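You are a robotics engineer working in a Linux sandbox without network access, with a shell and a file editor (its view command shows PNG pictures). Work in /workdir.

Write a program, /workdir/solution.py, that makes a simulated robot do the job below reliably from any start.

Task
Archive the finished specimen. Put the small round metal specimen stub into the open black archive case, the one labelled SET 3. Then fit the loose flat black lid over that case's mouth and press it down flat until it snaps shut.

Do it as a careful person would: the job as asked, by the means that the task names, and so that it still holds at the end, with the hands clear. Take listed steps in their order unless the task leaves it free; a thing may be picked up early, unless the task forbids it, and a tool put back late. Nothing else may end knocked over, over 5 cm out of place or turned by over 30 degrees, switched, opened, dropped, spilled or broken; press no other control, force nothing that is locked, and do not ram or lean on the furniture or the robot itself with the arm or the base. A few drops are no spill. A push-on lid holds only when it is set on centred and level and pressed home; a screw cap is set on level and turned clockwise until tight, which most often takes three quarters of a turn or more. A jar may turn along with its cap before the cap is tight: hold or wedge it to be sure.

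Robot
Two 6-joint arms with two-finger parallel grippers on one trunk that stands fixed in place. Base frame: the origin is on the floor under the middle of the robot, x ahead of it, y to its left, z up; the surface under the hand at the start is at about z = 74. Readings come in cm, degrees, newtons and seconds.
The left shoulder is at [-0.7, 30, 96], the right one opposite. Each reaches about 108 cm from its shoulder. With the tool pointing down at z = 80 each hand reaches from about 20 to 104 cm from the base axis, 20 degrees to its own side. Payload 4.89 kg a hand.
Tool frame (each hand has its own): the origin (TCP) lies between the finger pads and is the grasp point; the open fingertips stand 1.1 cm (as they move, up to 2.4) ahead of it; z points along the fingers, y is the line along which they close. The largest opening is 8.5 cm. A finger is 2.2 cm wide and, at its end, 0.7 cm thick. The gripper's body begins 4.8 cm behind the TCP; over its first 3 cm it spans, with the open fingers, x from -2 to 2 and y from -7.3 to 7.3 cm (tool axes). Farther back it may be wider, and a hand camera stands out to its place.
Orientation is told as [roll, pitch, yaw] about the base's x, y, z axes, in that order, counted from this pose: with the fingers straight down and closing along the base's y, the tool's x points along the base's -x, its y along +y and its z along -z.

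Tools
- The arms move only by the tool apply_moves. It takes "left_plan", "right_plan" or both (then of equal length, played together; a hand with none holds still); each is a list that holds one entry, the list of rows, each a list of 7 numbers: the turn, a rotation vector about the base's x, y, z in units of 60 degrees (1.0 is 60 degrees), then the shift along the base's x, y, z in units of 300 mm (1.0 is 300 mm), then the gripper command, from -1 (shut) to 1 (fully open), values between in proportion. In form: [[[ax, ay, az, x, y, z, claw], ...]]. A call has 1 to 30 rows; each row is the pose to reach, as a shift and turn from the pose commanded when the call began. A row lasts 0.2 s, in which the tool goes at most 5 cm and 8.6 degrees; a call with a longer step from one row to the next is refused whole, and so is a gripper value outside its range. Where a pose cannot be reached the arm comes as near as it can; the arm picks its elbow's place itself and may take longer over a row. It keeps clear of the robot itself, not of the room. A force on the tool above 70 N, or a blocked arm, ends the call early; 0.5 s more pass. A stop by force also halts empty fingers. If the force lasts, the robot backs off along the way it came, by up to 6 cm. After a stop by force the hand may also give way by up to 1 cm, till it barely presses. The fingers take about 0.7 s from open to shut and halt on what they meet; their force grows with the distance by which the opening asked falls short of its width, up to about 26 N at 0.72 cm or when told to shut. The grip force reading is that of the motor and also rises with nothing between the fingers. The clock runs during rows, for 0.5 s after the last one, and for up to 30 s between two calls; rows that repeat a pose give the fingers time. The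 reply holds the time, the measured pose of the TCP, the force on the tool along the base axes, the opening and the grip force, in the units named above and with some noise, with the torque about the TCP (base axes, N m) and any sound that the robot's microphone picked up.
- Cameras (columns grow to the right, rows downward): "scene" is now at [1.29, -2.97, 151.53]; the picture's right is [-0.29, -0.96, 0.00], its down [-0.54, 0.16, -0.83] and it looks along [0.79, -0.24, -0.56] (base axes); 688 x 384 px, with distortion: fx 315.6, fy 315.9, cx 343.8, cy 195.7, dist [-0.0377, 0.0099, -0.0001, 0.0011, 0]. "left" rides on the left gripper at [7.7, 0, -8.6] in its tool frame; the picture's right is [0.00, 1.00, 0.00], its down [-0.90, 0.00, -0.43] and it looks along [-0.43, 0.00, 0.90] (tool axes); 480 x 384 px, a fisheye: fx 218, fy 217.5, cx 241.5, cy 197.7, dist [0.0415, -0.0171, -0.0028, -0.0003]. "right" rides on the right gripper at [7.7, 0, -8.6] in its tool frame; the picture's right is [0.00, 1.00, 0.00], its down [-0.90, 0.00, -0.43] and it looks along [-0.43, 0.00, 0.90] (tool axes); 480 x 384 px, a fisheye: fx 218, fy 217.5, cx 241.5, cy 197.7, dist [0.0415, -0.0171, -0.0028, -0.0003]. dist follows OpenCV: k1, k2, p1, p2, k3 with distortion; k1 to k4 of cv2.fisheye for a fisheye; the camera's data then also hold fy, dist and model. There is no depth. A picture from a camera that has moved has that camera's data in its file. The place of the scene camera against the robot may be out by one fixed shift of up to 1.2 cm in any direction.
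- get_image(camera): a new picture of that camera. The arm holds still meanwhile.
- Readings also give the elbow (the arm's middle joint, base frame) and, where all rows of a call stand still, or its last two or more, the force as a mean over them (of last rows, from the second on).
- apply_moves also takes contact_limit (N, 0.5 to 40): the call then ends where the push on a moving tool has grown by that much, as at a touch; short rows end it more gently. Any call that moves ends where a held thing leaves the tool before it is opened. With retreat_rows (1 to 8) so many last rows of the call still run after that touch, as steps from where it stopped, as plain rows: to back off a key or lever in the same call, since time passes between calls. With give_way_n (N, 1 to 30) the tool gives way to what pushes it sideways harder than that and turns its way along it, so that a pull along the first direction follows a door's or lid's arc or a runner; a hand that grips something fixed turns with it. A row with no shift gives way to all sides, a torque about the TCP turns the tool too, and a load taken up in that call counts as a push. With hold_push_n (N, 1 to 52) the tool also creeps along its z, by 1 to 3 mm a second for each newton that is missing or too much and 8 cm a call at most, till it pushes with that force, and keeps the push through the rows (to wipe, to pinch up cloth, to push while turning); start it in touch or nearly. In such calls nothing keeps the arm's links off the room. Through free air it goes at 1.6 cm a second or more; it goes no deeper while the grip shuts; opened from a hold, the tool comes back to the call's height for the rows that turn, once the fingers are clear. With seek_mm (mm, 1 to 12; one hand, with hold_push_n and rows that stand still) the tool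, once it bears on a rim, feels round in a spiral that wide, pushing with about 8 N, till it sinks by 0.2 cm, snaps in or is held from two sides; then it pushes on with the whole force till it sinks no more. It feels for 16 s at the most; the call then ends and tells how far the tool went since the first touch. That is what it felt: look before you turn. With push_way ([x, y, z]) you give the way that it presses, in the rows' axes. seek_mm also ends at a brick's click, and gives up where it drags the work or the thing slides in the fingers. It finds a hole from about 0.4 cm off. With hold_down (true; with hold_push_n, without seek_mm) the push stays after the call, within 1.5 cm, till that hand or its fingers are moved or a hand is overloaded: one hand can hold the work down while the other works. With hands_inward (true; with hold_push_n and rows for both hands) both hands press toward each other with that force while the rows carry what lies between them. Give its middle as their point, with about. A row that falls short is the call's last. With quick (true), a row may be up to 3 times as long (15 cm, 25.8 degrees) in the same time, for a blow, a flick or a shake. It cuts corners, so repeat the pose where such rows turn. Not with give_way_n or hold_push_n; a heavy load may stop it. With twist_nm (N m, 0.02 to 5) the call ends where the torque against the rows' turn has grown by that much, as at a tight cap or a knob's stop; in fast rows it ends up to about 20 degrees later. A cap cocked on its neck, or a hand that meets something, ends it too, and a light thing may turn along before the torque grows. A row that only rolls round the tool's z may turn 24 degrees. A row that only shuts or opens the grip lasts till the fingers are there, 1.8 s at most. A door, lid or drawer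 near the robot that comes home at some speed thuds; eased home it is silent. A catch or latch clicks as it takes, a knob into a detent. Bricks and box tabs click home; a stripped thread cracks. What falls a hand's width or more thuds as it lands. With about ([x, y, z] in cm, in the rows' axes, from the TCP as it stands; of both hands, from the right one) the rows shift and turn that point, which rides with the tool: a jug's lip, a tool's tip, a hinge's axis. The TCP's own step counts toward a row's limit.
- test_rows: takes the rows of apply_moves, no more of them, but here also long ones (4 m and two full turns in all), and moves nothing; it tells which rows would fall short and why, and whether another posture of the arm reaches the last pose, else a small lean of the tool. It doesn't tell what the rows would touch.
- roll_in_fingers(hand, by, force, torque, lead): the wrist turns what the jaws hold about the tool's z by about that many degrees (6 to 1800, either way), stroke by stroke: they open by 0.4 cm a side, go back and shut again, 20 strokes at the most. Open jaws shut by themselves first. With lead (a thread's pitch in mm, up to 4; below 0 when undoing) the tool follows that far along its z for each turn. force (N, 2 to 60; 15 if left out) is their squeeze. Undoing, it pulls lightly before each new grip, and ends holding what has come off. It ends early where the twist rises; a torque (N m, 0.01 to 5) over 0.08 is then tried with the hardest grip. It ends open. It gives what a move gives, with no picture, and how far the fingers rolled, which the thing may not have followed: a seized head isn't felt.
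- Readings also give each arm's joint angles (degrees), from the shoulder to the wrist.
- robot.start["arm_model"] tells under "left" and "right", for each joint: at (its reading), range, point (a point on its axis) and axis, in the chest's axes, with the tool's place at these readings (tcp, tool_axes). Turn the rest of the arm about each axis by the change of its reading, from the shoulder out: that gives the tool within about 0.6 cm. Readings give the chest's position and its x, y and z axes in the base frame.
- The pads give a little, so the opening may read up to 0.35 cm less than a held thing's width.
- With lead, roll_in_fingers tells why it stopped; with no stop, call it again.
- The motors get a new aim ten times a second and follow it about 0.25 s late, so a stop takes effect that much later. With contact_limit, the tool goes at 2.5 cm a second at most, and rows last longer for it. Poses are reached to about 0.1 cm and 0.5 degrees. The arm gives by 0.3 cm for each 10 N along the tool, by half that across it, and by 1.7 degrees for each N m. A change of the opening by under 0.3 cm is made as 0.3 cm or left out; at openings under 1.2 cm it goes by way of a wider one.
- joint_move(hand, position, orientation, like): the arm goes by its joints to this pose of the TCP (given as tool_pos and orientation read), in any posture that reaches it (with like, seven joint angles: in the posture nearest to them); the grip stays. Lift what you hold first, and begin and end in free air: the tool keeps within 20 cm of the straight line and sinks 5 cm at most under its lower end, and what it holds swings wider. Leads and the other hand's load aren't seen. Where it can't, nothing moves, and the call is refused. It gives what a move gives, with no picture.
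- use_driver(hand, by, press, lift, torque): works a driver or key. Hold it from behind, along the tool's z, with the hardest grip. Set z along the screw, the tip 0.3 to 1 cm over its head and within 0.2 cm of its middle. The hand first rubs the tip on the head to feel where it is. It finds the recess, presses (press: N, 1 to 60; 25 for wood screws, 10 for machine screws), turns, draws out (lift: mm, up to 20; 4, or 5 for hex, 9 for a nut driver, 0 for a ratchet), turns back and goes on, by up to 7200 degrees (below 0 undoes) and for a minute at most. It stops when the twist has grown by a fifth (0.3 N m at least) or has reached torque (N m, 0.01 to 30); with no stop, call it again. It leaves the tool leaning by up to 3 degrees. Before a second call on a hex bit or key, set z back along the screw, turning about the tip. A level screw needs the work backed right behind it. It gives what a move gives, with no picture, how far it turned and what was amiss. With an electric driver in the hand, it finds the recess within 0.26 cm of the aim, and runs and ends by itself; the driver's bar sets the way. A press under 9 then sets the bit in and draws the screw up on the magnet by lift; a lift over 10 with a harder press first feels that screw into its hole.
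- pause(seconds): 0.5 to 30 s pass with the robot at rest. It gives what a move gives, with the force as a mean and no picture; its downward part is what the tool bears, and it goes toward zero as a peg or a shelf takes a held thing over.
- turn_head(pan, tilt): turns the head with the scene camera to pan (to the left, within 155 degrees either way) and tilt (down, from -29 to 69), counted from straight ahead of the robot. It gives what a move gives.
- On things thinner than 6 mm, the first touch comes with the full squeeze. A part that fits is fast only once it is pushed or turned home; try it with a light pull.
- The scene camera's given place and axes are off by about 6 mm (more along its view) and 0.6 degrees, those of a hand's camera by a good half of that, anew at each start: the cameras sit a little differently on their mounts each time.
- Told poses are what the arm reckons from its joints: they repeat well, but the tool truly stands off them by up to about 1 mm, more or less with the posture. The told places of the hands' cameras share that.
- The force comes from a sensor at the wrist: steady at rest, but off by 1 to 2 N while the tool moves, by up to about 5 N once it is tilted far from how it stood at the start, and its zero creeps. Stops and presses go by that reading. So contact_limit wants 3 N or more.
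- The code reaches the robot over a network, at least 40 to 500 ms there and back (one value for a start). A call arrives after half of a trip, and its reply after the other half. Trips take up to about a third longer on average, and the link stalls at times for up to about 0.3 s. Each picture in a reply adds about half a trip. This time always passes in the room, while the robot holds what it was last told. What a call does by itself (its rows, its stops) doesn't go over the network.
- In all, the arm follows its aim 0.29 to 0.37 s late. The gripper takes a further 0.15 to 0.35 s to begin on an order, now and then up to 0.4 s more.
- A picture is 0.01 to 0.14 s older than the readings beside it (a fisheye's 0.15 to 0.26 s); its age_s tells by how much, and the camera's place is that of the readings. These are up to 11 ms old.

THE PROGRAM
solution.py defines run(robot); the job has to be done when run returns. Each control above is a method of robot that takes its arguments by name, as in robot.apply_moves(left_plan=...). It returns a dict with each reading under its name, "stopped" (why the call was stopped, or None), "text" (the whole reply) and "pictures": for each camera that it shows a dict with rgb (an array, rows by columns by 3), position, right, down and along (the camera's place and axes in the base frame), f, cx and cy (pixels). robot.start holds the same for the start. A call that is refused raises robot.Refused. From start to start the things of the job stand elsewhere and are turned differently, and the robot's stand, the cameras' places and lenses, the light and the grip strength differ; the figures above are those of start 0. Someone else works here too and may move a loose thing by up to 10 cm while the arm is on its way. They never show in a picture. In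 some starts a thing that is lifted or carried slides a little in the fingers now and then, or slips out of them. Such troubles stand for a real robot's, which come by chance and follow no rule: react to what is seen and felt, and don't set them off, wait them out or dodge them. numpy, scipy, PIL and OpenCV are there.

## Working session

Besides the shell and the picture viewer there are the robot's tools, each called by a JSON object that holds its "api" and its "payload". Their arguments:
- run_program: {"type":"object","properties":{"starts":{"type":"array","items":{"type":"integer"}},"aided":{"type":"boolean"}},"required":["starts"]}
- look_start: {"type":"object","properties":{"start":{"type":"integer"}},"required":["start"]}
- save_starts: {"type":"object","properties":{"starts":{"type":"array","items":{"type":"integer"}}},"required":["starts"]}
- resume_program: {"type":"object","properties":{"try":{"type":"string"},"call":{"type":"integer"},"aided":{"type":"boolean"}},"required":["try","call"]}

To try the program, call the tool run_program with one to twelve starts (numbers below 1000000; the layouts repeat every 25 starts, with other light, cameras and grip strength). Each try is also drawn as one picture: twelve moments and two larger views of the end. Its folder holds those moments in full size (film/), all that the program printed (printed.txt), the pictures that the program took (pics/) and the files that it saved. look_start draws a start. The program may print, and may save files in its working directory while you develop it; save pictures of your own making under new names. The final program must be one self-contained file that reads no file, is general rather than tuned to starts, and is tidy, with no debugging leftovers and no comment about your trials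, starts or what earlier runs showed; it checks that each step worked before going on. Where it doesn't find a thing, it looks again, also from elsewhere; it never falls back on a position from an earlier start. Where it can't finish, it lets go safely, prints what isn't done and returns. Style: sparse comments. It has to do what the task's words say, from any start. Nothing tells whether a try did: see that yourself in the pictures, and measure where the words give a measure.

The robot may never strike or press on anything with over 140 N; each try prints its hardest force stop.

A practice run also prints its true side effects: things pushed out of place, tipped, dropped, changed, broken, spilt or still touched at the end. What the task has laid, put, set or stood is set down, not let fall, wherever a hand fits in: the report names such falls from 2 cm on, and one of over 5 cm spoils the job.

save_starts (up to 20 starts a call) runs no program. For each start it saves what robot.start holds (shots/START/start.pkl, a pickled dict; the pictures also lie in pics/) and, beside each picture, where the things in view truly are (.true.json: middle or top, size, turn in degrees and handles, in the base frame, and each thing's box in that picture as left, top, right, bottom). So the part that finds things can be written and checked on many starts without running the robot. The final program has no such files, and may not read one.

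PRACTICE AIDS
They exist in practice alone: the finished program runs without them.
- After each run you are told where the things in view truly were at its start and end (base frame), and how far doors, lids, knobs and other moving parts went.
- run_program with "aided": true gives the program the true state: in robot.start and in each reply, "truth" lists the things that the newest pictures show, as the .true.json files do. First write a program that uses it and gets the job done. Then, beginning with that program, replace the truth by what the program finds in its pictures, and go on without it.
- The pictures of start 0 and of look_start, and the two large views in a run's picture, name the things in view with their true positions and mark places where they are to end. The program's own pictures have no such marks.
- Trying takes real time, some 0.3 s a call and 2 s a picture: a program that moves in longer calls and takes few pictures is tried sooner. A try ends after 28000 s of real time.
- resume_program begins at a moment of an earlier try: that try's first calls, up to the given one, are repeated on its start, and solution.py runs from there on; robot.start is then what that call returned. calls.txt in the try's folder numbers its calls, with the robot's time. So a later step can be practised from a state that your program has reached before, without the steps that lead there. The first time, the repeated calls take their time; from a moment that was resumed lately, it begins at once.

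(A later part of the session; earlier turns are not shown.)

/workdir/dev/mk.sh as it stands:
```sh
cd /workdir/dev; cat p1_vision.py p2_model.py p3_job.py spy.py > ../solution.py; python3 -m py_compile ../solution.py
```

```bash
cd /workdir/dev; bash mk.sh; wc -l p1_vision.py p2_model.py p3_job.py; cat p3_job.py
```

```text
  388 p1_vision.py
  113 p2_model.py
  579 p3_job.py
 1080 total


STUB_OPENING = 5.2
STUB_SPHERES = [(-0.6, 0, 2.0, 0.8), (0.6, 0, 2.0, 0.8)]
STUB_LEAN = {"left": 0, "right": -20}
STUB_LEVEL = TABLE + STUB_HEIGHT / 2
LID_LEVELS = (TABLE + STAND_HEIGHT + LID_THICK, TABLE + LID_THICK)
LID_BITE = 0.48
GRIP_WIDTHS = {"stub": (1.5, 3.3), "lid": (6.75, 7.5)}
SIDE_VIEWS = ((2, 13, 4), (2, -13, 4), (2, 15, 8), (-2, 12, 4), (-2, -16, 12), (2, 18, 13), (-8, 16, 10))
PARKING = {"left": (12, 72, 114), "right": (12, 6, 116)}
OTHER = {"left": "right", "right": "left"}
VIEWPOINTS = (("left", 26, 58, 113), ("left", 10, 56, 104), ("left", 22, 84, 110),
              ("right", 5, 40, 104), ("right", 12, 22, 110), ("right", 14, 4, 112), ("right", 30, 8, 112))


class Mishap(Exception):
    """A step failed; the caller may look again and retry."""


class Arms:
    """Moves the hands round the known obstacles and takes their pictures."""

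    def __init__(self, robot):
        self.robot, self.state = robot, robot.start
        self.opening = {hand: OPEN for hand in SIDE}
        self.load = {hand: None for hand in SIDE}
        self.mount = {hand: np.zeros(6) for hand in SIDE}
        self.bench = self.case = self.lid = self.held = self.perch = None
        self.snapped = False

    def pose(self, hand):
        return np.array([*self.state[hand + "_tool_pos"], *self.state[hand + "_orientation"]])

    def width(self, hand):
        return self.state[hand + "_width"]

    def view(self, camera, picture, masked=True):
        if camera == "scene":
            return View(picture)
        view = View(picture, self.pose(camera) if masked else None, self.width(camera))
        view.correct(self.mount[camera])
        return view

    def look(self, camera, masked=True):
        return self.view(camera, self.robot.get_image(camera=camera)["pictures"][camera], masked)

    def boxes(self, *without, above=TABLE):
        boxes = {name: (self.bench, *box) for name, box in FIXTURES.items()}
        if self.case is not None:
            boxes["case"] = slab(spot_of(self.case), TABLE, RIM + LID_THICK)
        if self.lid is not None:
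            boxes["lid"] = slab(spot_of(self.lid), TABLE, self.lid[2])
        return [box for name, box in boxes.items() if name not in without and box[2][2] > above + 0.3]

    def shape(self, hand):
        spheres = hand_spheres(self.width(hand))
        if self.load[hand] == "stub":
            return np.vstack([spheres, STUB_SPHERES])
        if self.load[hand] == "lid":
            edges = place(self.held, lattice(np.linspace(-8.1, 8.1, 7), [-3.2, 3.2], [-0.3])) @ FINGERS_DOWN
            return np.vstack([spheres, np.column_stack([edges, np.full(len(edges), 0.5)])])
        return spheres

    def choose(self, hand, poses, costs=0.0, shape=None, need=0.8, above=TABLE):
        """The pose with the best balance of clearance and cost, or None if none is clear."""
        gaps = clearance(hand, np.array(poses), self.shape(hand) if shape is None else shape, self.boxes(above=above))
        return pick(poses, gaps, costs, need)

    def play(self, hand, poses, **options):
        start = self.pose(hand)
        turns = Rotation.from_matrix(attitude(poses) @ attitude(start).T).as_rotvec(degrees=True)
        claw = np.full(len(poses), 2 * self.opening[hand] / OPEN - 1)
        rows = np.column_stack([turns / 60, (poses[:, :3] - start[:3]) / 30, claw])
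        reply = self.state = self.robot.apply_moves(**{hand + "_plan": [rows.tolist()]}, **options)
        self.snapped |= "snap" in str(reply.get("heard"))
        load = self.load[hand]
        if load and reply["stopped"]:
            self.state = self.robot.pause(seconds=1.0)
        if load and not GRIP_WIDTHS[load][0] < self.width(hand) < GRIP_WIDTHS[load][1]:
            self.load[hand] = None
            self.dropped(load, self.pose(hand))
            raise Mishap(f"the {load} slipped out of the {hand} hand")
        if "leant on" in reply["text"]:
            raise Mishap(f"the {hand} arm touched something")
        return reply

    def dropped(self, thing, pose):
        pass

    def move(self, hand, goal):
        for _ in range(2):
            start = self.pose(hand)
            count = int(1.6 * max(np.linalg.norm(goal[:3] - start[:3]) / 4.4, np.abs(goal[3:] - start[3:]).sum() / 7.5)) + 2
            ease = (1 - np.cos(np.linspace(0, np.pi, count + 1)[1:, None])) / 2
            for poses in np.array_split(start + ease * (goal - start), (count + 29) // 30):
                if self.play(hand, poses)["stopped"] or np.linalg.norm(self.state[hand + "_contact_force"]) > 10:
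                    self.perch = self.perch or (hand, start)
                    raise Mishap(f"the {hand} arm met something on its way")
            if stride(self.pose(hand), goal) < 0.6:
                return
        raise Mishap(f"the {hand} arm did not get where it was sent")

    def plan(self, hand, goal):
        return route(hand, self.pose(hand), goal, self.shape(hand), self.boxes(), self.bench, bool(self.load[hand]))

    def travel(self, hand, goal):
        if goal is None:
            raise Mishap(f"no clear pose for the {hand} hand")
        self.perch, way = None, self.plan(hand, goal)
        if way is None:
            raise Mishap(f"no clear way for the {hand} hand")
        for corner in way:
            if stride(self.pose(hand), corner) > 0.4:
                self.move(hand, corner)
        self.perch = hand, goal

    def back_off(self):
        """Return to where the last planned way ended, which is in free air."""
        perch, self.perch = self.perch, None
        if perch is not None and stride(self.pose(perch[0]), perch[1]) > 0.6:
            self.move(*perch)

    def settle(self, hand, goal, tolerance):
        for _ in range(4):
            self.move(hand, goal)
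            if np.linalg.norm(self.pose(hand)[:2] - goal[:2]) < tolerance:
                break

    def feel(self, hand, goal, step=0.25):
        """Go slowly to the goal and tell whether a touch ended the move first."""
        start = self.pose(hand)
        poses = between(start, goal, min(30, int(stride(start, goal) / step) + 1))
        return bool(self.play(hand, poses, contact_limit=3.5)["stopped"])

    def stay(self, hand, rows, **options):
        return self.play(hand, np.array([self.pose(hand)] * rows), **options)

    def fingers(self, hand, opening):
        if opening != self.opening[hand]:
            self.opening[hand], self.load[hand] = opening, None
            self.stay(hand, 2)

    def grasp(self, hand, thing):
        before = self.opening[hand]
        self.fingers(hand, 0.0)
        low, high = GRIP_WIDTHS[thing]
        if not low < self.width(hand) < high:
            self.fingers(hand, before)
            raise Mishap(f"the {hand} hand missed the {thing}")
        self.load[hand] = thing

    def hover(self, hand, point, yaw=None):
        """Bring the hand to a viewpoint, or as near to it as the arm and the room allow."""
        offsets = lattice([0, -4, -8, -14], [0, -4, 4], [0, 3, 7, 14])
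        poses = [pose_at(point + offset, self.bench[2] if yaw is None else yaw) for offset in offsets]
        self.travel(hand, self.choose(hand, poses, 0.2 * np.abs(offsets).sum(1)))
        return self.look(hand)

    def park(self, hand):
        self.travel(hand, pose_at(at(self.bench, *PARKING[hand]), self.bench[2]))


def pick(options, gaps, costs, need):
    merit = np.where(gaps > need, np.minimum(gaps, 3.0) - costs, -np.inf)
    return options[merit.argmax()] if np.isfinite(merit.max()) else None


class Job(Arms):
    def __init__(self, robot):
        super().__init__(robot)
        self.stub = self.lost_at = self.lid_home = None
        self.letdowns = []
        self.stored = self.stub_in_doubt = False

    def dropped(self, thing, pose):
        self.lost_at = backed(pose, -2)[:3]
        log("LOST", thing, local(self.bench, self.lost_at))
        if thing == "stub":
            x, y, z = local(spot_of(self.case), self.lost_at)
            outside = max(abs(x) - LENGTH / 2, abs(y) - WIDTH / 2)
            self.stub, self.stored, self.stub_in_doubt = None, outside < 0 and z < RIM, outside < 8 and z > RIM

    def locate_bench(self):
        views = [self.look(camera) for camera in ("scene", "left", "right")]
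        for pan in (0, -25, 25, None):
            bench, score = find_bench(views)
            if score > 0.15:
                self.bench = bench
                return views
            if pan is not None:
                self.state = self.robot.turn_head(pan=pan, tilt=42)
                views[0] = self.look("scene")
        raise Mishap("the bench was not found")

    def survey(self):
        views = self.locate_bench()
        for hand in SIDE:
            if self.pose(hand)[2] < 119:
                self.move(hand, shifted(self.pose(hand), UP * (120 - self.pose(hand)[2])))
        left = self.hover("left", at(self.bench, *VIEWPOINTS[0][1:]))
        right = [self.hover("right", at(self.bench, x, y, 116)) for x, y in ((12, 22), (22, 7))]
        self.bench, score = find_bench([left] + right, self.bench)
        spot = find_case(right + views[:1], self.bench)
        self.case = pose_at((*spot[:2], RIM), spot[2])
        self.lid, lid_score = find_lid(right, self.lid_spots(), LID_LEVELS)
        log("bench", self.bench, score, "case", self.case, "lid", self.lid, lid_score)
        stub, score = self.spot_stub(left)
        self.stub = stub if score > 0.3 else None
        self.calibrate(right[1])
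        for view in right:
            view.correct(self.mount["right"])
        self.bench, _ = find_bench(right, self.bench)
        log("bench", self.bench)

    def lid_spots(self):
        return off_shut_cases(self.bench, bench_spots(self.bench, np.arange(0, BENCH_DEPTH), np.arange(0, 40), np.arange(-90, 90, 7.5)))

    def look_into_case(self):
        """Measure the case from straight above its mouth."""
        for height in (10, 10, 14, 7):
            yaw = wrap(self.case[5], 180)
            view = self.hover("right", at((*self.case[:2], yaw), 3, 0, RIM + height), yaw)
            case = measure_case(view, self.bench, self.case)
            log("into", case)
            if case is None:
                spot = find_case([view, self.hover("right", at(self.bench, 20, 10, 116))], self.bench)
                self.case = pose_at((*spot[:2], RIM), spot[2])
                continue
            steady, self.case = np.linalg.norm(case[:2] - self.case[:2]) < 1.5, case
            if steady:
                return view
        raise Mishap("the open case was not found")

    def calibrate(self, far):
        """Find the right camera's mounting error from views of the rim with the wrist turned."""
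        views = [self.look_into_case()]
        for side in (-90, 90):
            poses = [pose_at(at((*self.case[:2], self.case[5] + side), 5, 0, RIM + z), wrap(self.case[5] + side)) for z in (9, 13, 18)]
            pose = self.choose("right", poses, np.arange(3) * 0.3, need=1.5)
            if pose is not None and abs(pose[5]) < 135:
                self.travel("right", pose)
                views.append(self.look("right"))
        yaw = wrap(self.case[5], 180)
        views.append(self.hover("right", at((*self.case[:2], yaw), 2, 12, RIM + 7), yaw))
        case, error = fit_face(views + [far], self.case, CASE_LEEWAY, True, calibrate=True)
        log("calibrated", len(views), case, error)
        if case is not None:
            self.case, self.mount["right"] = case, error

    def spot_stub(self, view, near=None):
        """The likeliest stub in the view, lying any way up, and its score."""
        surfaces = [(self.bench, (0, 0, 0), (BENCH_DEPTH, BENCH_SPAN, TABLE), 0), (self.bench, *FIXTURES["shut cases"])]
        surfaces += [] if self.lid is None else [slab(spot_of(self.lid), TABLE, self.lid[2])]
        best = None, 0.0
        for surface in surfaces:
            for *point, score in stub_candidates(view, surface, self.boxes(above=surface[2][2]), near):
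                if score > best[1] and sum(np.linalg.norm(point - other) < 1.5 for other in self.letdowns) < 2:
                    best = np.array(point), score
        log("spot stub", *best)
        return best

    def search_stub(self):
        """Look round from where the stub was last known; None if there is no sign of it."""
        viewpoints = [(hand, at(self.bench, *point)) for hand, *point in VIEWPOINTS]
        if self.lost_at is not None:
            hand = "left" if local(self.bench, self.lost_at)[1] > 44 else "right"
            viewpoints.append((hand, np.array([*self.lost_at[:2], TABLE + 26])))
            viewpoints.sort(key=lambda item: np.linalg.norm((item[1] - self.lost_at)[:2]))
        best = None, 0.18
        for hand, point in viewpoints:
            self.park(OTHER[hand])
            self.fingers(hand, OPEN)
            best = max(best, self.spot_stub(self.hover(hand, point)), key=lambda item: item[1])
            if best[1] > 0.3:
                break
        return best[0]

    def stub_grasp(self, hand, need):
        poses, costs = [], []
        for yaw, pitch in lattice(np.arange(-120, 121, 15), [0, -10, 10, -20, 20, -30]):
            bite = (STUB_HEIGHT / 2 - 0.3 - 1.1 * abs(np.sin(np.radians(pitch)))) / np.cos(np.radians(pitch))
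            poses.append(backed(pose_at(self.stub, yaw, pitch), tip_reach(2 * STUB_RADIUS) - bite))
            costs.append(0.03 * abs(pitch - STUB_LEAN[hand]) + 0.003 * abs(yaw))
        return self.choose(hand, poses, np.array(costs), hand_spheres(STUB_OPENING), need, self.stub[2] - STUB_HEIGHT / 2)

    def stub_hand(self):
        for hand, need in (("right", 1.5), ("left", 0.6), ("right", 0.3)):
            grasp = self.stub_grasp(hand, need)
            if grasp is not None:
                return hand, grasp
        raise Mishap("no hand can get at the stub")

    def pick_stub(self):
        for _ in range(4):
            hand, grasp = self.stub_hand()
            self.park(OTHER[hand])
            self.fingers(hand, STUB_OPENING)
            self.travel(hand, backed(grasp, 6))
            seen, score = self.spot_stub(self.look(hand), self.stub)
            if score < 0.18:
                self.letdowns.append(self.stub)
                self.stub, self.lost_at = None, self.stub
                raise Mishap("the stub is not where it was seen")
            shift, self.stub = seen - self.stub, seen
            if np.linalg.norm(shift) < 0.8:
                break
        else:
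            raise Mishap("the stub does not stay in one place")
        grasp = shifted(grasp, shift)
        self.move(hand, backed(grasp, 3.6))
        self.letdowns.append(self.stub)
        if self.feel(hand, grasp, 0.4):
            raise Mishap("a finger met something beside the stub")
        self.grasp(hand, "stub")
        self.letdowns, self.stub_in_doubt = [], False
        self.held, self.perch = compose(inverse(grasp), pose_at(self.stub, grasp[5])), None
        self.move(hand, shifted(grasp, 1.5 * UP))

    def set_down(self, hand, places, costs=0.0):
        """Lower the load at the best of these places until it touches, and let go. Gives its pose there."""
        goal = self.choose(hand, [shifted(compose(place, inverse(self.held)), 1.5 * UP) for place in places], costs)
        self.travel(hand, goal)
        if not self.feel(hand, shifted(goal, -2.4 * UP), 0.15):
            raise Mishap(f"the {self.load[hand]} did not touch down")
        self.fingers(hand, min(self.width(hand) + 2, OPEN))
        self.perch, left = None, compose(self.pose(hand), self.held)
        self.move(hand, backed(self.pose(hand), 6))
        return left

    def set_stub_down(self, hand):
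        """Set the stub down in front of the binder, where both hands reach it."""
        options = lattice([8.0, 6.0], [45.0, 48.0], [0, -30, -60, -90, 30])
        places = [pose_at(at(self.bench, x, y, STUB_LEVEL), yaw) for x, y, yaw in options]
        costs = 0.003 * np.abs(options[:, 2] - self.pose(hand)[5]) + 0.1 * (options[:, 1] - options[:, 0])
        self.stub = np.array([*self.set_down(hand, places, costs)[:2], STUB_LEVEL])

    def insertion(self):
        """The deepest clear pose in the case, with the fingers closing along its length."""
        tilts = [0, -4, 4, -8, 8, -12, 12]
        options = lattice([-90, 90], tilts, tilts, [0, 1.5, 3, 4.5, 6], [0, -1, 1, -2.5, 2.5])
        poses = np.array([pose_at(at(spot_of(self.case), along, 0, RIM - 3 + rise + 0.07 * max(abs(pitch), abs(roll))),
                                  wrap(self.case[5] + side), pitch, roll) for side, pitch, roll, rise, along in options])
        poses[:, :3] += 4.4 * tool_axes(poses)[:, :, 2]
        costs = 0.06 * np.abs(options[:, 1:3]).sum(1) + 0.35 * options[:, 3] + 0.2 * np.abs(options[:, 4]) + 0.001 * options[:, 0]
        shape, gaps = np.vstack([hand_spheres(3.6), STUB_SPHERES]), []
        for back in (0, 3, 6, 10):
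            stage = poses - back * np.pad(tool_axes(poses)[:, :, 2], ((0, 0), (0, 3)))
            fits = (clearance("right", stage, shape, walls(spot_of(self.case))) > 0.55) & (np.abs(poses[:, 5]) < 135)
            gaps.append(np.where(fits, clearance("right", stage, shape, self.boxes("case")), -9))
        goal = pick(poses, 2.5 * np.min(gaps, 0), costs, 0.0)
        if goal is None:
            raise Mishap("the hand cannot get into the case")
        return goal

    def case_is_steady(self, tolerance):
        case = measure_case(self.look("right"), self.bench, self.case)
        log("case check", case)
        if case is None:
            return False
        steady = same_place(case, self.case, tolerance)
        if not steady:
            self.case = case
        return steady

    def carry_low(self, top):
        """Carry the stub low to the foot of the case, well in from the bench's edges, if there is such a way."""
        points = place(self.bench, lattice(np.arange(9, 18, 2), np.arange(9, 27, 2), [TABLE + 8.7]))
        poses = np.array([pose_at(point, yaw) for point in points for yaw in (top[5], 0)])
        gaps = clearance("right", poses, self.shape("right"), self.boxes())
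        costs = 0.4 * np.array([stride(pose, top) for pose in poses]) - np.minimum(gaps, 2.5)
        for pose in [poses[i] for i in np.argsort(costs) if gaps[i] > 1.2][:12:2]:
            way = self.plan("right", pose)
            if way is not None and max(corner[2] for corner in way) < pose[2] + 1:
                return self.travel("right", pose)

    def insert_stub(self):
        goal = self.insertion()
        top = backed(goal, RIM + 7 - goal[2])
        log("insertion", goal)
        self.carry_low(top)
        self.travel("right", top)
        if not self.case_is_steady(0.4):
            self.look_into_case()
            raise Mishap("the case is not where it was seen")
        if self.feel("right", backed(goal, RIM + 1.5 - goal[2]), 0.5):
            raise Mishap("the hand met the rim")
        if not self.case_is_steady(0.8):
            raise Mishap("the hand is not in the case's mouth")
        self.feel("right", goal, 0.4)
        self.fingers("right", 3.6)
        self.stored = True
        self.back_off()

    def store_stub(self):
        for _ in range(3):
            if self.stored:
                return
            if not any(self.load.values()):
                if self.stub is None:
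                    self.stub = self.search_stub()
                if self.stub is None and self.stub_in_doubt:
                    print("The stub slipped out over the case and lies nowhere round it: taken to be inside.")
                    self.stored = True
                    return
                if self.stub is None:
                    raise Mishap("the stub was not found")
                self.pick_stub()
                self.stub = None
            if self.load["left"]:
                self.set_stub_down("left")
            else:
                return self.insert_stub()
        raise Mishap("the stub could not be passed to the right hand")

    def seat(self):
        return pose_at((*self.case[:2], RIM + LID_THICK), wrap(self.case[5], 180))

    def search_lid(self):
        self.lid = None
        views = [self.hover("right", at(self.bench, x, y, 116)) for x, y in ((12, 22), (22, 7))]
        self.lid, score = find_lid(views, self.lid_spots(), LID_LEVELS)
        log("search lid", self.lid, score)

    def measure_lid(self):
        """Look at the lid from straight above where it is thought to lie."""
        yaw = wrap(self.lid[5], 180)
        self.fingers("right", OPEN)
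        self.lid = fit_lid([self.hover("right", at((*self.lid[:2], yaw), 1.5, 0, self.lid[2] + 7), yaw)], self.lid)
        log("lid", self.lid)
        if self.lid is None:
            raise Mishap("the lid is not where it was seen")
        self.lid[5] = wrap(self.lid[5], 180)

    def lid_grip(self, lid):
        """The hand's pose in the lid's frame, leaning back where the wrist needs room, here or over the case."""
        options = lattice(np.arange(0, -37, -4), [0, -1, -2])
        grips = np.array([backed(pose_at((x, 0, -LID_BITE + 1.1 * np.sin(np.radians(-pitch))), 0, pitch), tip_reach(WIDTH)) for pitch, x in options])
        gaps = [clearance("right", compose(pose, grips), hand_spheres(width), self.boxes("lid", above=pose[2] - 0.2))
                for pose, width in ((lid, OPEN), (self.seat(), WIDTH + 0.4))]
        grip = pick(grips, np.minimum(np.min(gaps, 0), 1.3), -0.02 * options[:, 0] - 0.35 * options[:, 1], 0.3)
        log("grip", grip, np.max(gaps, 1))
        if grip is None:
            raise Mishap("the hand has no room to take the lid")
        return grip

    def pick_lid(self):
        grip = self.lid_grip(self.lid)
        grasp = compose(self.lid, grip)
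        self.travel("right", backed(grasp, 3))
        self.settle("right", backed(grasp, 1), 0.15)
        lid, self.lid = self.lid, None
        if self.feel("right", grasp) and stride(self.pose("right"), grasp) > 0.4:
            raise Mishap("a finger met something beside the lid")
        self.grasp("right", "lid")
        self.held, self.perch = compose(inverse(self.pose("right")), lid) * [1, 0, 1, 0, 1, 0], None
        if self.lid_home is None:
            self.lid_home = lid
        self.move("right", shifted(grasp, 2 * UP))
        self.travel("right", shifted(grasp, (RIM + 4.6 - lid[2]) * UP))
        self.check_hold(0.0)

    def check_hold(self, tolerance):
        """Take note if the lid has slid in the fingers by more than the tolerance."""
        held = measure_held_lid(self.look("right", masked=False), self.pose("right"), self.held)
        log("in hand", held, self.held)
        if held is not None and stride(held, self.held) > tolerance:
            self.held = held

    def lid_poses(self, offsets):
        """Clear poses that hold the lid level and in line with the case, at these offsets from its seat."""
        for offset in offsets:
            pose = compose(compose(self.seat(), pose_at(offset)), inverse(self.held))
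            if self.choose("right", [pose], need=0.5) is not None:
                yield pose

    def watch_case(self):
        """Look past the held lid; if the case has been moved, measure it anew from two viewpoints."""
        views = []
        for pose in self.lid_poses(SIDE_VIEWS):
            self.travel("right", pose)
            view = self.look("right")
            view.held_lid = compose(view.tool, self.held)
            case = measure_case(view, self.bench, self.case)
            log("side", case)
            if case is None:
                continue
            if same_place(case, self.case, 0.5):
                both = fit_face(views + [view], case, CASE_LEEWAY, True)[0] if views else self.case
                self.case = case if both is None else both
                return
            self.case, views = case, [view]
        raise Mishap("the case was not seen beside the lid")

    def place_lid(self):
        """Lay the lid on the rim and let go."""
        self.travel("right", next(self.lid_poses([(0, 0, 3), (-1, 0, 3), (-3, 0, 3)]), None))
        self.check_hold(0.8)
        goal = compose(self.seat(), inverse(self.held))
        if self.choose("right", [goal], shape=hand_spheres(WIDTH), need=0.0, above=RIM + LID_THICK) is None:
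            raise Mishap("the lid has slid too far in the fingers")
        self.settle("right", shifted(goal, 1.2 * UP), 0.07)
        if not self.feel("right", shifted(goal, -0.7 * UP), 0.1):
            raise Mishap("the lid did not meet the case")
        log("seat", self.pose("right") - goal)
        self.fingers("right", WIDTH + 0.4)
        self.lid = self.seat()
        self.back_off()

    def lid_is_seated(self):
        return abs(self.lid[2] - RIM - LID_THICK) < 0.3 and same_place(self.lid, self.case, 0.35)

    def press_lid(self):
        """Press on the lid's middle with shut fingers, harder each time, until it snaps."""
        options = lattice([0, -1, -2, -3], [0, -3, -6, -9], [0, -3, -6])
        poses = [backed(compose(self.lid, pose_at((x, 0, 2), 0, pitch, roll)), tip_reach(0)) for x, pitch, roll in options]
        self.fingers("right", 0.0)
        self.travel("right", self.choose("right", poses, np.abs(options) @ [0.5, 0.15, 0.25], above=self.lid[2]))
        if not self.feel("right", shifted(self.pose("right"), -2.6 * UP), 0.15):
            self.lid = None
            raise Mishap("the fingers did not meet the lid")
        for force in (20, 34, 50):
            if not self.snapped:
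                self.stay("right", 6, hold_push_n=force, push_way=[0, 0, -1])
        self.stay("right", 6, hold_push_n=1.5, push_way=[0, 0, -1])
        self.back_off()

    def shut_case(self):
        if self.snapped:
            return
        if self.load["right"]:
            self.lid = self.set_down("right", [self.lid_home])
        if self.lid is None:
            self.search_lid()
        if self.lid[2] < RIM:
            self.fingers("right", OPEN)
            self.look_into_case()
        self.measure_lid()
        self.pick_lid()
        self.watch_case()
        self.place_lid()
        self.measure_lid()
        if not self.lid_is_seated():
            raise Mishap("the lid does not lie square on the case")
        self.press_lid()
        if not self.snapped:
            raise Mishap("the lid did not snap")

    def withdraw(self):
        """Set down what is still held and take both hands out of the way."""
        for hand in SIDE:
            if self.load[hand] == "stub":
                self.set_stub_down(hand)
            elif self.load[hand] == "lid":
                self.set_down(hand, [self.lid_home])
            if self.bench is not None:
                self.park(hand)

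    def attempt(self, step, tries):
        for _ in range(tries):
            try:
                self.back_off()
                step()
                return True
            except (Mishap, self.robot.Refused) as trouble:
                log("MISHAP", trouble)
                print(f"Trouble: {trouble}.")
        return False


def run(robot):
    job = Job(robot)
    if job.attempt(job.survey, 3) and job.attempt(job.store_stub, 12):
        job.attempt(job.shut_case, 8)
    if not job.attempt(job.withdraw, 3):
        print("Not done: the hands are not back out of the way.")
    if not job.stored:
        print("Not done: the stub is not in the case.")
    print("Done: the stub is in the case and the lid has snapped shut." if job.snapped else "Not done: the lid is not fitted.")
```

```bash
cd /workdir/dev; cat p1_vision.py
```

```text
"""Put the specimen stub into the open archive case, then fit its lid and snap it shut.

Lengths are in cm and angles in degrees, in the base frame. A "spot" is (x, y, yaw) and
a "pose" is (x, y, z, roll, pitch, yaw), as the robot reads it out.
"""
import cv2
import numpy as np
from scipy.ndimage import gaussian_filter1d, map_coordinates
from scipy.optimize import least_squares
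from scipy.spatial.transform import Rotation

TABLE = 74.0
LENGTH, WIDTH, HEIGHT, WALL = 17.0, 7.2, 18.4, 0.3
RIM = TABLE + HEIGHT
LID_THICK, LID_BEVEL, STAND_HEIGHT = 0.6, 0.17, 3.5
STUB_RADIUS, STUB_HEIGHT = 1.25, 1.8
BENCH_DEPTH, BENCH_SPAN = 45.0, 110.0
CASE_LEEWAY = (1, 1, 0, 0, 0, 5)

OPEN = 8.5
UP = np.array([0.0, 0.0, 1.0])
FINGERS_DOWN = np.diag([-1.0, 1.0, -1.0])


def turn(vector):
    return Rotation.from_rotvec(vector, degrees=True).as_matrix()


def wrap(angle, period=360.0):
    return (angle + period / 2) % period - period / 2


def place(spots, points):
    """Points given in the frame of a spot or pose (or of many), in the base frame."""
    spots, points = np.asarray(spots, float), np.asarray(points, float)
    if spots.shape[-1] == 6:
        return spots[..., None, :3] + points @ np.swapaxes(attitude(spots), -1, -2)
    spots = spots[..., None, :]
    c, s = np.cos(np.radians(spots[..., 2])), np.sin(np.radians(spots[..., 2]))
    x = spots[..., 0] + c * points[:, 0] - s * points[:, 1]
    y = spots[..., 1] + s * points[:, 0] + c * points[:, 1]
    return np.stack([x, y, np.broadcast_to(points[:, 2], x.shape)], -1)


def at(spot, x, y, z):
    return place(spot, [[x, y, z]])[0]


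def local(spot, points):
    return (np.asarray(points) - [spot[0], spot[1], 0.0]) @ turn(UP * spot[2])


def lattice(*axes):
    return np.stack(np.meshgrid(*axes, indexing="ij"), -1).reshape(-1, len(axes))


def around(middle, reach, step):
    return middle + np.arange(-reach, reach + step / 2, step)


def tip_reach(width):
    """How far the fingertips stand ahead of the TCP at this opening."""
    return float(np.interp(width, [2.4, 3.5, 5.0, 6.5, 7.2, OPEN], [2.42, 2.35, 2.16, 1.81, 1.62, 1.14]))


def pose_at(point, yaw=0.0, pitch=0.0, roll=0.0):
    return np.array([*point, roll, pitch, yaw], float)


def spot_of(pose):
    return pose[[0, 1, 5]]


def attitude(pose):
    return Rotation.from_euler("xyz", np.asarray(pose)[..., 3:], degrees=True).as_matrix()


def compose(pose, inner):
    """A pose that is given in the frame of another, in the base frame."""
    angles = Rotation.from_matrix(attitude(pose) @ attitude(inner)).as_euler("xyz", degrees=True)
    return np.concatenate([pose[..., :3] + (attitude(pose) @ inner[..., :3, None])[..., 0], angles], -1)


def inverse(pose):
    angles = Rotation.from_matrix(attitude(pose).T).as_euler("xyz", degrees=True)
    return np.concatenate([-pose[:3] @ attitude(pose), angles])


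def tool_axes(pose):
    return attitude(pose) @ FINGERS_DOWN


def shifted(pose, shift):
    return np.concatenate([pose[:3] + shift, pose[3:]])


def backed(pose, distance):
    return shifted(pose, -distance * tool_axes(pose)[:, 2])


def same_place(one, other, tolerance):
    return np.linalg.norm(one[:2] - other[:2]) < tolerance and abs(wrap(one[5] - other[5], 180)) < 5 * tolerance


class View:
    """A picture with its camera. Places outside it or behind the hand read as NaN."""

    def __init__(self, picture, tool=None, width=OPEN):
        self.lens, self.tool, self.width = picture, tool, width
        self.grey = picture["rgb"].astype(np.float32).mean(2)
        self.bright = np.percentile(self.grey, 75)
        self.held_lid = None
        self.correct(np.zeros(6))

    def correct(self, error):
        """Apply a mounting error: a shift and a turn, both in the camera's own axes."""
        axes = np.column_stack([self.lens[key] for key in ("right", "down", "along")])
        self.eye = self.lens["position"] + axes @ error[:3]
        self.axes = axes @ turn(error[3:])

    def pixels(self, points):
        x, y, z = np.moveaxis((points - self.eye) @ self.axes, -1, 0)
        lens, k = self.lens, self.lens["dist"]
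        r = np.hypot(x, y) + 1e-9
        angle = np.arctan2(r, z)
        if lens["model"] == "fisheye":
            scale = angle * np.polyval([k[3], k[2], k[1], k[0], 1], angle ** 2) / r
        else:
            r2 = np.tan(np.minimum(angle, 1.1)) ** 2
            scale = np.polyval([k[4], k[1], k[0], 1], r2) * np.sqrt(r2) / r
        return lens["f"] * x * scale + lens["cx"], lens["fy"] * y * scale + lens["cy"], angle

    def hidden(self, points):
        if self.tool is None:
            return False
        axes = tool_axes(self.tool)
        eye = (self.eye - self.tool[:3]) @ axes
        dx, dy, dz = np.moveaxis((points - self.eye) @ axes, -1, 0)
        half, tip = self.width / 2, tip_reach(self.width)
        hidden = -dx > 1.35 * dz
        for x in (-1.4, 0.0, 1.4):
            t = (x - eye[0]) / np.minimum(dx, -1e-6)
            y, z = np.abs(eye[1] + t * dy), eye[2] + t * dz
            hidden |= (z < tip + 0.6) & (y > half - 0.5) & (y < half + 1.7)
            hidden |= (z < tip - 2.2) & (y > half - 0.5 + 0.9 * np.minimum(z - tip + 3.0, 0)) & (y < 9.0)
        if self.held_lid is not None:
            eye, rays = (self.eye - self.held_lid[:3]) @ attitude(self.held_lid), (points - self.eye) @ attitude(self.held_lid)
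            x, y, _ = np.moveaxis(eye - rays * eye[2] / np.minimum(rays[..., 2:], -1e-6), -1, 0)
            hidden |= (np.abs(x) < LENGTH / 2 + 1.5) & (np.abs(y) < WIDTH / 2 + 0.5)
        return hidden

    def sample(self, points, image=None):
        u, v, angle = self.pixels(points)
        values = map_coordinates(self.grey if image is None else image, [v, u], order=1, cval=np.nan)
        return np.where((angle > 1.04) | self.hidden(points), np.nan, values)

    def shade(self):
        """Logarithmic brightness, so that differences do not depend on the exposure."""
        return np.log(cv2.GaussianBlur(self.grey, (0, 0), 0.7) + 0.06 * self.bright)


def contrast(views, pairs, spots, scale=0.4, floor=-1.0):
    """For each spot, how well the first point of every pair looks lighter than the second."""
    pairs, total = np.asarray(pairs, float), np.zeros(len(spots))
    for view in views:
        shade = view.shade()
        for i in range(0, len(spots), 2000):
            light, dark = (view.sample(place(spots[i:i + 2000], pairs[:, k]), shade) for k in (0, 1))
            total[i:i + 2000] += np.nan_to_num(np.tanh((light - dark) / scale)).clip(floor).mean(1)
    return total / len(views)


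def best_spot(views, pairs, spots, scale=0.4, floor=-1.0):
    scores = contrast(views, pairs, spots, scale, floor)
    return spots[scores.argmax()], scores.max()


def peak_spot(views, pairs, spots, scale):
    """The middle of the best-scoring spots, which is finer than their spacing."""
    scores = contrast(views, pairs, spots, scale)
    weights = np.maximum(scores - 0.9 * scores.max(), 1e-9)
    return weights @ spots / weights.sum(), scores.max()


def outline(inset, z, spacing=2.0):
    """Points round a case-sized rectangle, moved inward by inset, and the outward normals there."""
    a, b = LENGTH / 2, WIDTH / 2
    long, short = (np.linspace(1 - h, h - 1, int(round(2 * h / spacing))) for h in (a, b))
    rows = [(x, s * (b - inset), z, 0, s, 0) for s in (-1, 1) for x in long]
    rows += [(s * (a - inset), y, z, s, 0, 0) for s in (-1, 1) for y in short]
    return np.hsplit(np.array(rows, float), 2)


def bench_pairs(gap):
    """Light and dark points either side of the bench's edges and of the two shut cases."""
    top = RIM + LID_THICK
    pairs = [((gap, y, TABLE), (0, y, TABLE - gap)) for y in np.arange(3, 75, 6)]
    pairs += [((BENCH_DEPTH - gap, y, TABLE), (BENCH_DEPTH + gap, y, TABLE)) for y in np.arange(45, 90, 5)]
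    pairs += [((x, gap, TABLE), (x, -gap, TABLE)) for x in np.arange(2, 44, 4)]
    pairs += [((x, 29.6 + gap, top), (x, 29.6 - gap, top)) for x in np.arange(24, 40, 3)]
    pairs += [((22.5, 14.2 - gap, z), (22.5, 14.2 + gap, z)) for z in (76, 79, 82)]
    pairs += [((22.5, 29.6 + gap, z), (22.5, 29.6 - gap, z)) for z in (76, 79, 82, 85, 92)]
    for y in (16.0, 17.8, 19.6, 24.2, 26.0, 27.8):
        pairs += [((39.5 + gap, y, top), (39.5 - gap, y, top)), ((22.5, y, 89.3), (22.5, y, 86.2)),
                  ((22.5, y, 89.3), (22.5, y, 92.0))]
    return pairs


def find_bench(views, near=None):
    """The spot of the bench's front right corner and how clearly it is seen."""
    if near is None:
        near, _ = best_spot(views, bench_pairs(1.3), lattice(around(50, 24, 1.5), around(-30, 30, 1.5), around(0, 9, 3)))
    fine = lattice(around(near[0], 2.4, 0.3), around(near[1], 2.4, 0.3), around(near[2], 2.5, 0.5))
    return peak_spot(views, bench_pairs(0.6), fine, 0.6)


def border_pairs(z, inside, outside):
    inner, normal = outline(inside, z)
    return np.stack([inner + normal * (inside + outside), inner], 1)


def bench_spots(bench, xs, ys, yaws):
    grid = lattice(xs, ys, yaws)
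    return np.column_stack([place(bench, grid)[:, :2], grid[:, 2] + bench[2]])


def off_shut_cases(bench, spots):
    x, y, _ = local(bench, spots).T
    return spots[(x < 19) | (y < 11.5) | (y > 43)]


def sharpen(views, pairs, spot, floor=-1.0):
    spots = lattice(around(spot[0], 1.5, 0.25), around(spot[1], 1.5, 0.25), around(spot[2], 9, 1.5))
    return best_spot(views, pairs, spots, floor=floor)[0]


def find_case(views, bench):
    """The spot of a case-sized mouth that is nearly black, and darker than what lies round it."""
    spots = off_shut_cases(bench, bench_spots(bench, np.arange(0, BENCH_DEPTH), np.arange(-2, 32), np.arange(-90, 90, 7.5)))
    inside = place(spots, lattice([-6, -2, 2, 6], [-1.5, 1.5], [RIM]))
    scores = contrast(views, border_pairs(RIM, WALL + 0.7, 0.7), spots, 0.6)
    for view in views:
        darker = np.log(0.26 * view.bright) - view.sample(inside, view.shade())
        scores += 0.5 * np.nan_to_num(np.tanh(darker / 0.4)).mean(1) / len(views)
    return spots[scores.argmax()]


def trace(view, face, open_top):
    """Rays, in the camera's axes, to the edge of a lid's top face or the inner edge of a case's rim."""
    points, normals = outline(WALL * open_top, 0, 1.3)
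    if not open_top:
        # Where the camera sees the lid's side, the outline is that side's lower edge.
        facing = (((view.eye - face[:3]) @ attitude(face) - points) * normals).sum(1) > 0
        points[:, 2] = np.where(facing, LID_BEVEL - LID_THICK, -LID_BEVEL)
    offsets, along = around(0, 0.64, 0.04), np.linspace(-0.55, 0.55, 9)
    strips = (points[:, None, None] + normals[:, None, None] * offsets[:, None, None]
              + np.cross(UP, normals)[:, None, None] * along[:, None])
    profiles = view.sample(face[:3] + strips @ attitude(face).T).mean(2)
    seen = np.isfinite(profiles).all(1)
    points, normals, profiles = points[seen], normals[seen], profiles[seen]
    if open_top and seen.any():
        # Capping at the rim's own brightness hides the stronger outer edge.
        profiles = np.minimum(profiles, np.median(profiles[:, np.searchsorted(offsets, WALL / 2)]))
    slope = gaussian_filter1d(profiles, 1.3, axis=1, order=1, mode="nearest")
    peaks = slope.max(1, keepdims=True)
    weights = np.maximum(slope - 0.6 * peaks, 1e-9) * (np.abs(offsets - offsets[slope.argmax(1), None]) < 0.17)
    found = points + normals * (weights @ offsets / weights.sum(1))[:, None]
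    rays = (face[:3] + found @ attitude(face).T - view.eye) @ view.axes
    clear = peaks[:, 0] > (0.006 if open_top else 0.025) * view.bright
    return rays[clear], points[clear], normals[clear], seen.sum() if open_top else clear.sum()


def edge_errors(view, face, rays, points, normals):
    eye, rays = (view.eye - face[:3]) @ attitude(face), rays @ view.axes.T @ attitude(face)
    return ((eye - rays * (eye[2] - points[:, 2:]) / rays[:, 2:] - points) * normals).sum(1)


def fit_face(views, face, leeway, open_top, calibrate=False):
    """Fit a rim or lid top to its edges. Gives its pose, or None, and the camera's error if asked for."""
    guess, leeway = face, np.maximum(leeway, 1e-4)
    scale = np.concatenate([leeway, [0.3] * 3 + [0.35] * 3 if calibrate else []])
    unknown = np.zeros(len(scale))

    def errors(unknown):
        values = unknown * scale
        for view in views if calibrate else []:
            view.correct(values[6:])
        return [edge_errors(view, compose(guess, values[:6]), *edges[:3]) for view, edges in zip(views, traces)]

    for _ in range(4):
        traces = [trace(view, face, open_top) for view in views]
        unknown = least_squares(lambda u: np.concatenate(errors(u) + [0.02 * u]), unknown, loss="cauchy", f_scale=0.06).x
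        face = compose(guess, unknown[:6] * leeway)
    good = np.abs(np.concatenate(errors(unknown))) < 0.13
    sides = np.abs(np.concatenate([edges[2] for edges in traces])[good]).sum(0)
    sound = good.sum() >= 0.6 * sum(edges[3] for edges in traces) and sides[0] >= 3 and sides[1] >= (8 if open_top else 5)
    return (face if sound else None), (unknown * scale)[6:]


def measure_case(view, bench, expected):
    """The pose of the open case's rim, where it is expected or else anywhere on the bench, or None."""
    for search in (lambda: spot_of(expected), lambda: find_case([view], bench)):
        spot = sharpen([view], border_pairs(RIM, WALL + 0.2, -WALL / 2), search())
        case, _ = fit_face([view], pose_at((*spot[:2], RIM), spot[2]), CASE_LEEWAY, True)
        if case is not None:
            return case
    return None


def find_lid(views, spots, heights):
    """The pose of the best lid-sized dark top among these spots and heights, and its score."""
    found = [(*best_spot(views, border_pairs(z, 0.8, 0.8), spots, 0.6, 0.0), z) for z in heights]
    spot, score, z = max(found, key=lambda item: item[1])
    return pose_at((*spot[:2], z), spot[2]), score


def fit_lid(views, near):
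    """The pose of a level lid's top face close to this one, or None."""
    spot = sharpen(views, border_pairs(near[2], 0.25, 0.25), spot_of(near), 0.0)
    return fit_face(views, pose_at((*spot[:2], near[2]), spot[2]), CASE_LEEWAY, False)[0]


def measure_held_lid(view, hand, guess):
    """The pose of the gripped lid's top face in the hand's frame, or None. The view must not mask the fingers."""
    slides = lattice(around(0, 3, 0.2), [0], around(0, 0.3, 0.3), [0], around(0, 24, 1.5), [0])
    faces = compose(hand, compose(slides, guess))
    scores = contrast([view], border_pairs(-LID_BEVEL, 0.25, 0.25), faces, floor=0.0) - np.abs(slides) @ [0.02, 0, 0.05, 0, 0.002, 0]
    face, _ = fit_face([view], faces[scores.argmax()], (1, 0.1, 0.3, 0.3, 3, 0.5), False)
    # The pads leave the lid free only to slide and to pitch.
    return None if face is None else compose(inverse(hand), face) * [1, 0, 1, 0, 1, 0]


def box_distance(points, box):
    spot, low, high, margin = box
    points = local(spot, points)
    return np.linalg.norm(np.maximum(np.maximum(np.subtract(low, points), points - high), 0), axis=-1) - margin


def screened(eye, points, box):
    """Whether the box, a little enlarged, stands between the eye and each point."""
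    spot, low, high, margin = box
    eye = local(spot, eye)
    rays = local(spot, points) - eye + 1e-9
    enter, leave = (np.subtract(low, margin + 0.4) - eye) / rays, (np.add(high, margin + 0.4) - eye) / rays
    first, last = np.minimum(enter, leave).max(-1), np.maximum(enter, leave).min(-1)
    return (first < last) & (first < 1) & (last > 0)


def outline_scores(plan):
    """How well a closed, stub-sized outline of any shade shows round each millimetre cell of a plan view."""
    dx, dy = np.gradient(cv2.GaussianBlur(plan, (5, 5), 1.3), 0.1)
    # Squaring the gradient makes light-to-dark and dark-to-light edges count alike.
    edges = np.nan_to_num((dx + 1j * dy) ** 2) / (np.nan_to_num(dx ** 2 + dy ** 2) + 0.01)
    cells, scores = np.add.outer(around(0, 2, 0.1), 1j * around(0, 2, 0.1)), 0.0
    # On end the stub looks round, on its side nearly square.
    for corners, heading in ((0, 0), (0.11, 0), (0.11, 30), (0.11, 60)):
        gap = np.abs(cells) - STUB_RADIUS - corners * (1 + np.cos(4 * (np.angle(cells) - np.radians(heading))))
        normals, sectors = np.arctan2(*np.gradient(gap)[::-1]), []
        for way in np.exp(1j * np.radians(np.arange(0, 360, 60))):
            weights = np.exp(-(gap / 0.3) ** 2 - (1.5 * np.angle(cells / way)) ** 2)
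            kernel = weights / weights.sum() * np.exp(2j * normals)
            sectors.append(cv2.filter2D(edges.real, -1, kernel.real) + cv2.filter2D(edges.imag, -1, kernel.imag))
        scores = np.maximum(scores, np.mean(sectors, 0) - 0.6 * np.std(sectors, 0))
    return scores


def stub_candidates(view, surface, screens, near=None):
    """Rows of (x, y, z, score) for what may be the stub on top of the surface box, perhaps only near a point."""
    spot, low, high, _ = surface
    low, high = np.add(low, [0.4, 0.4, 0]), np.subtract(high, [0.4, 0.4, 0])
    middle, reach = (low, BENCH_SPAN) if near is None else (local(spot, near), 12)
    xs, ys = (np.arange(max(low[k], middle[k] - reach) - 2, min(high[k], middle[k] + reach) + 2, 0.1) for k in (0, 1))
    if min(len(xs), len(ys)) < 42:
        return []
    points = place(spot, lattice(xs, ys, [high[2] + 1.3])).reshape(len(xs), len(ys), 3)
    plan = view.sample(points, np.log(view.grey + 0.06 * view.bright))
    behind = view.eye + (points - view.eye) * (high[2] - view.eye[2]) / (points[..., 2:] - view.eye[2])
    plan[box_distance(behind, (spot, low, high, 0)) > 0.01] = np.nan
    for box in screens:
        plan[screened(view.eye, behind, box)] = np.nan
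    scores = outline_scores(plan)
    peaks = (scores == cv2.dilate(scores, np.ones((25, 25)))) & (scores > 0.1)
    found = []
    for i, j in np.argwhere(peaks[20:-20, 20:-20]) + 20:
        patch = np.s_[i - 9:i + 10, j - 9:j + 10]
        weights = np.maximum(scores[patch] - 0.4 * scores[i, j], 0)
        found.append((*np.tensordot(weights / weights.sum(), points[patch], 2)[:2], high[2] + STUB_HEIGHT / 2, scores[i, j]))
    return found
```

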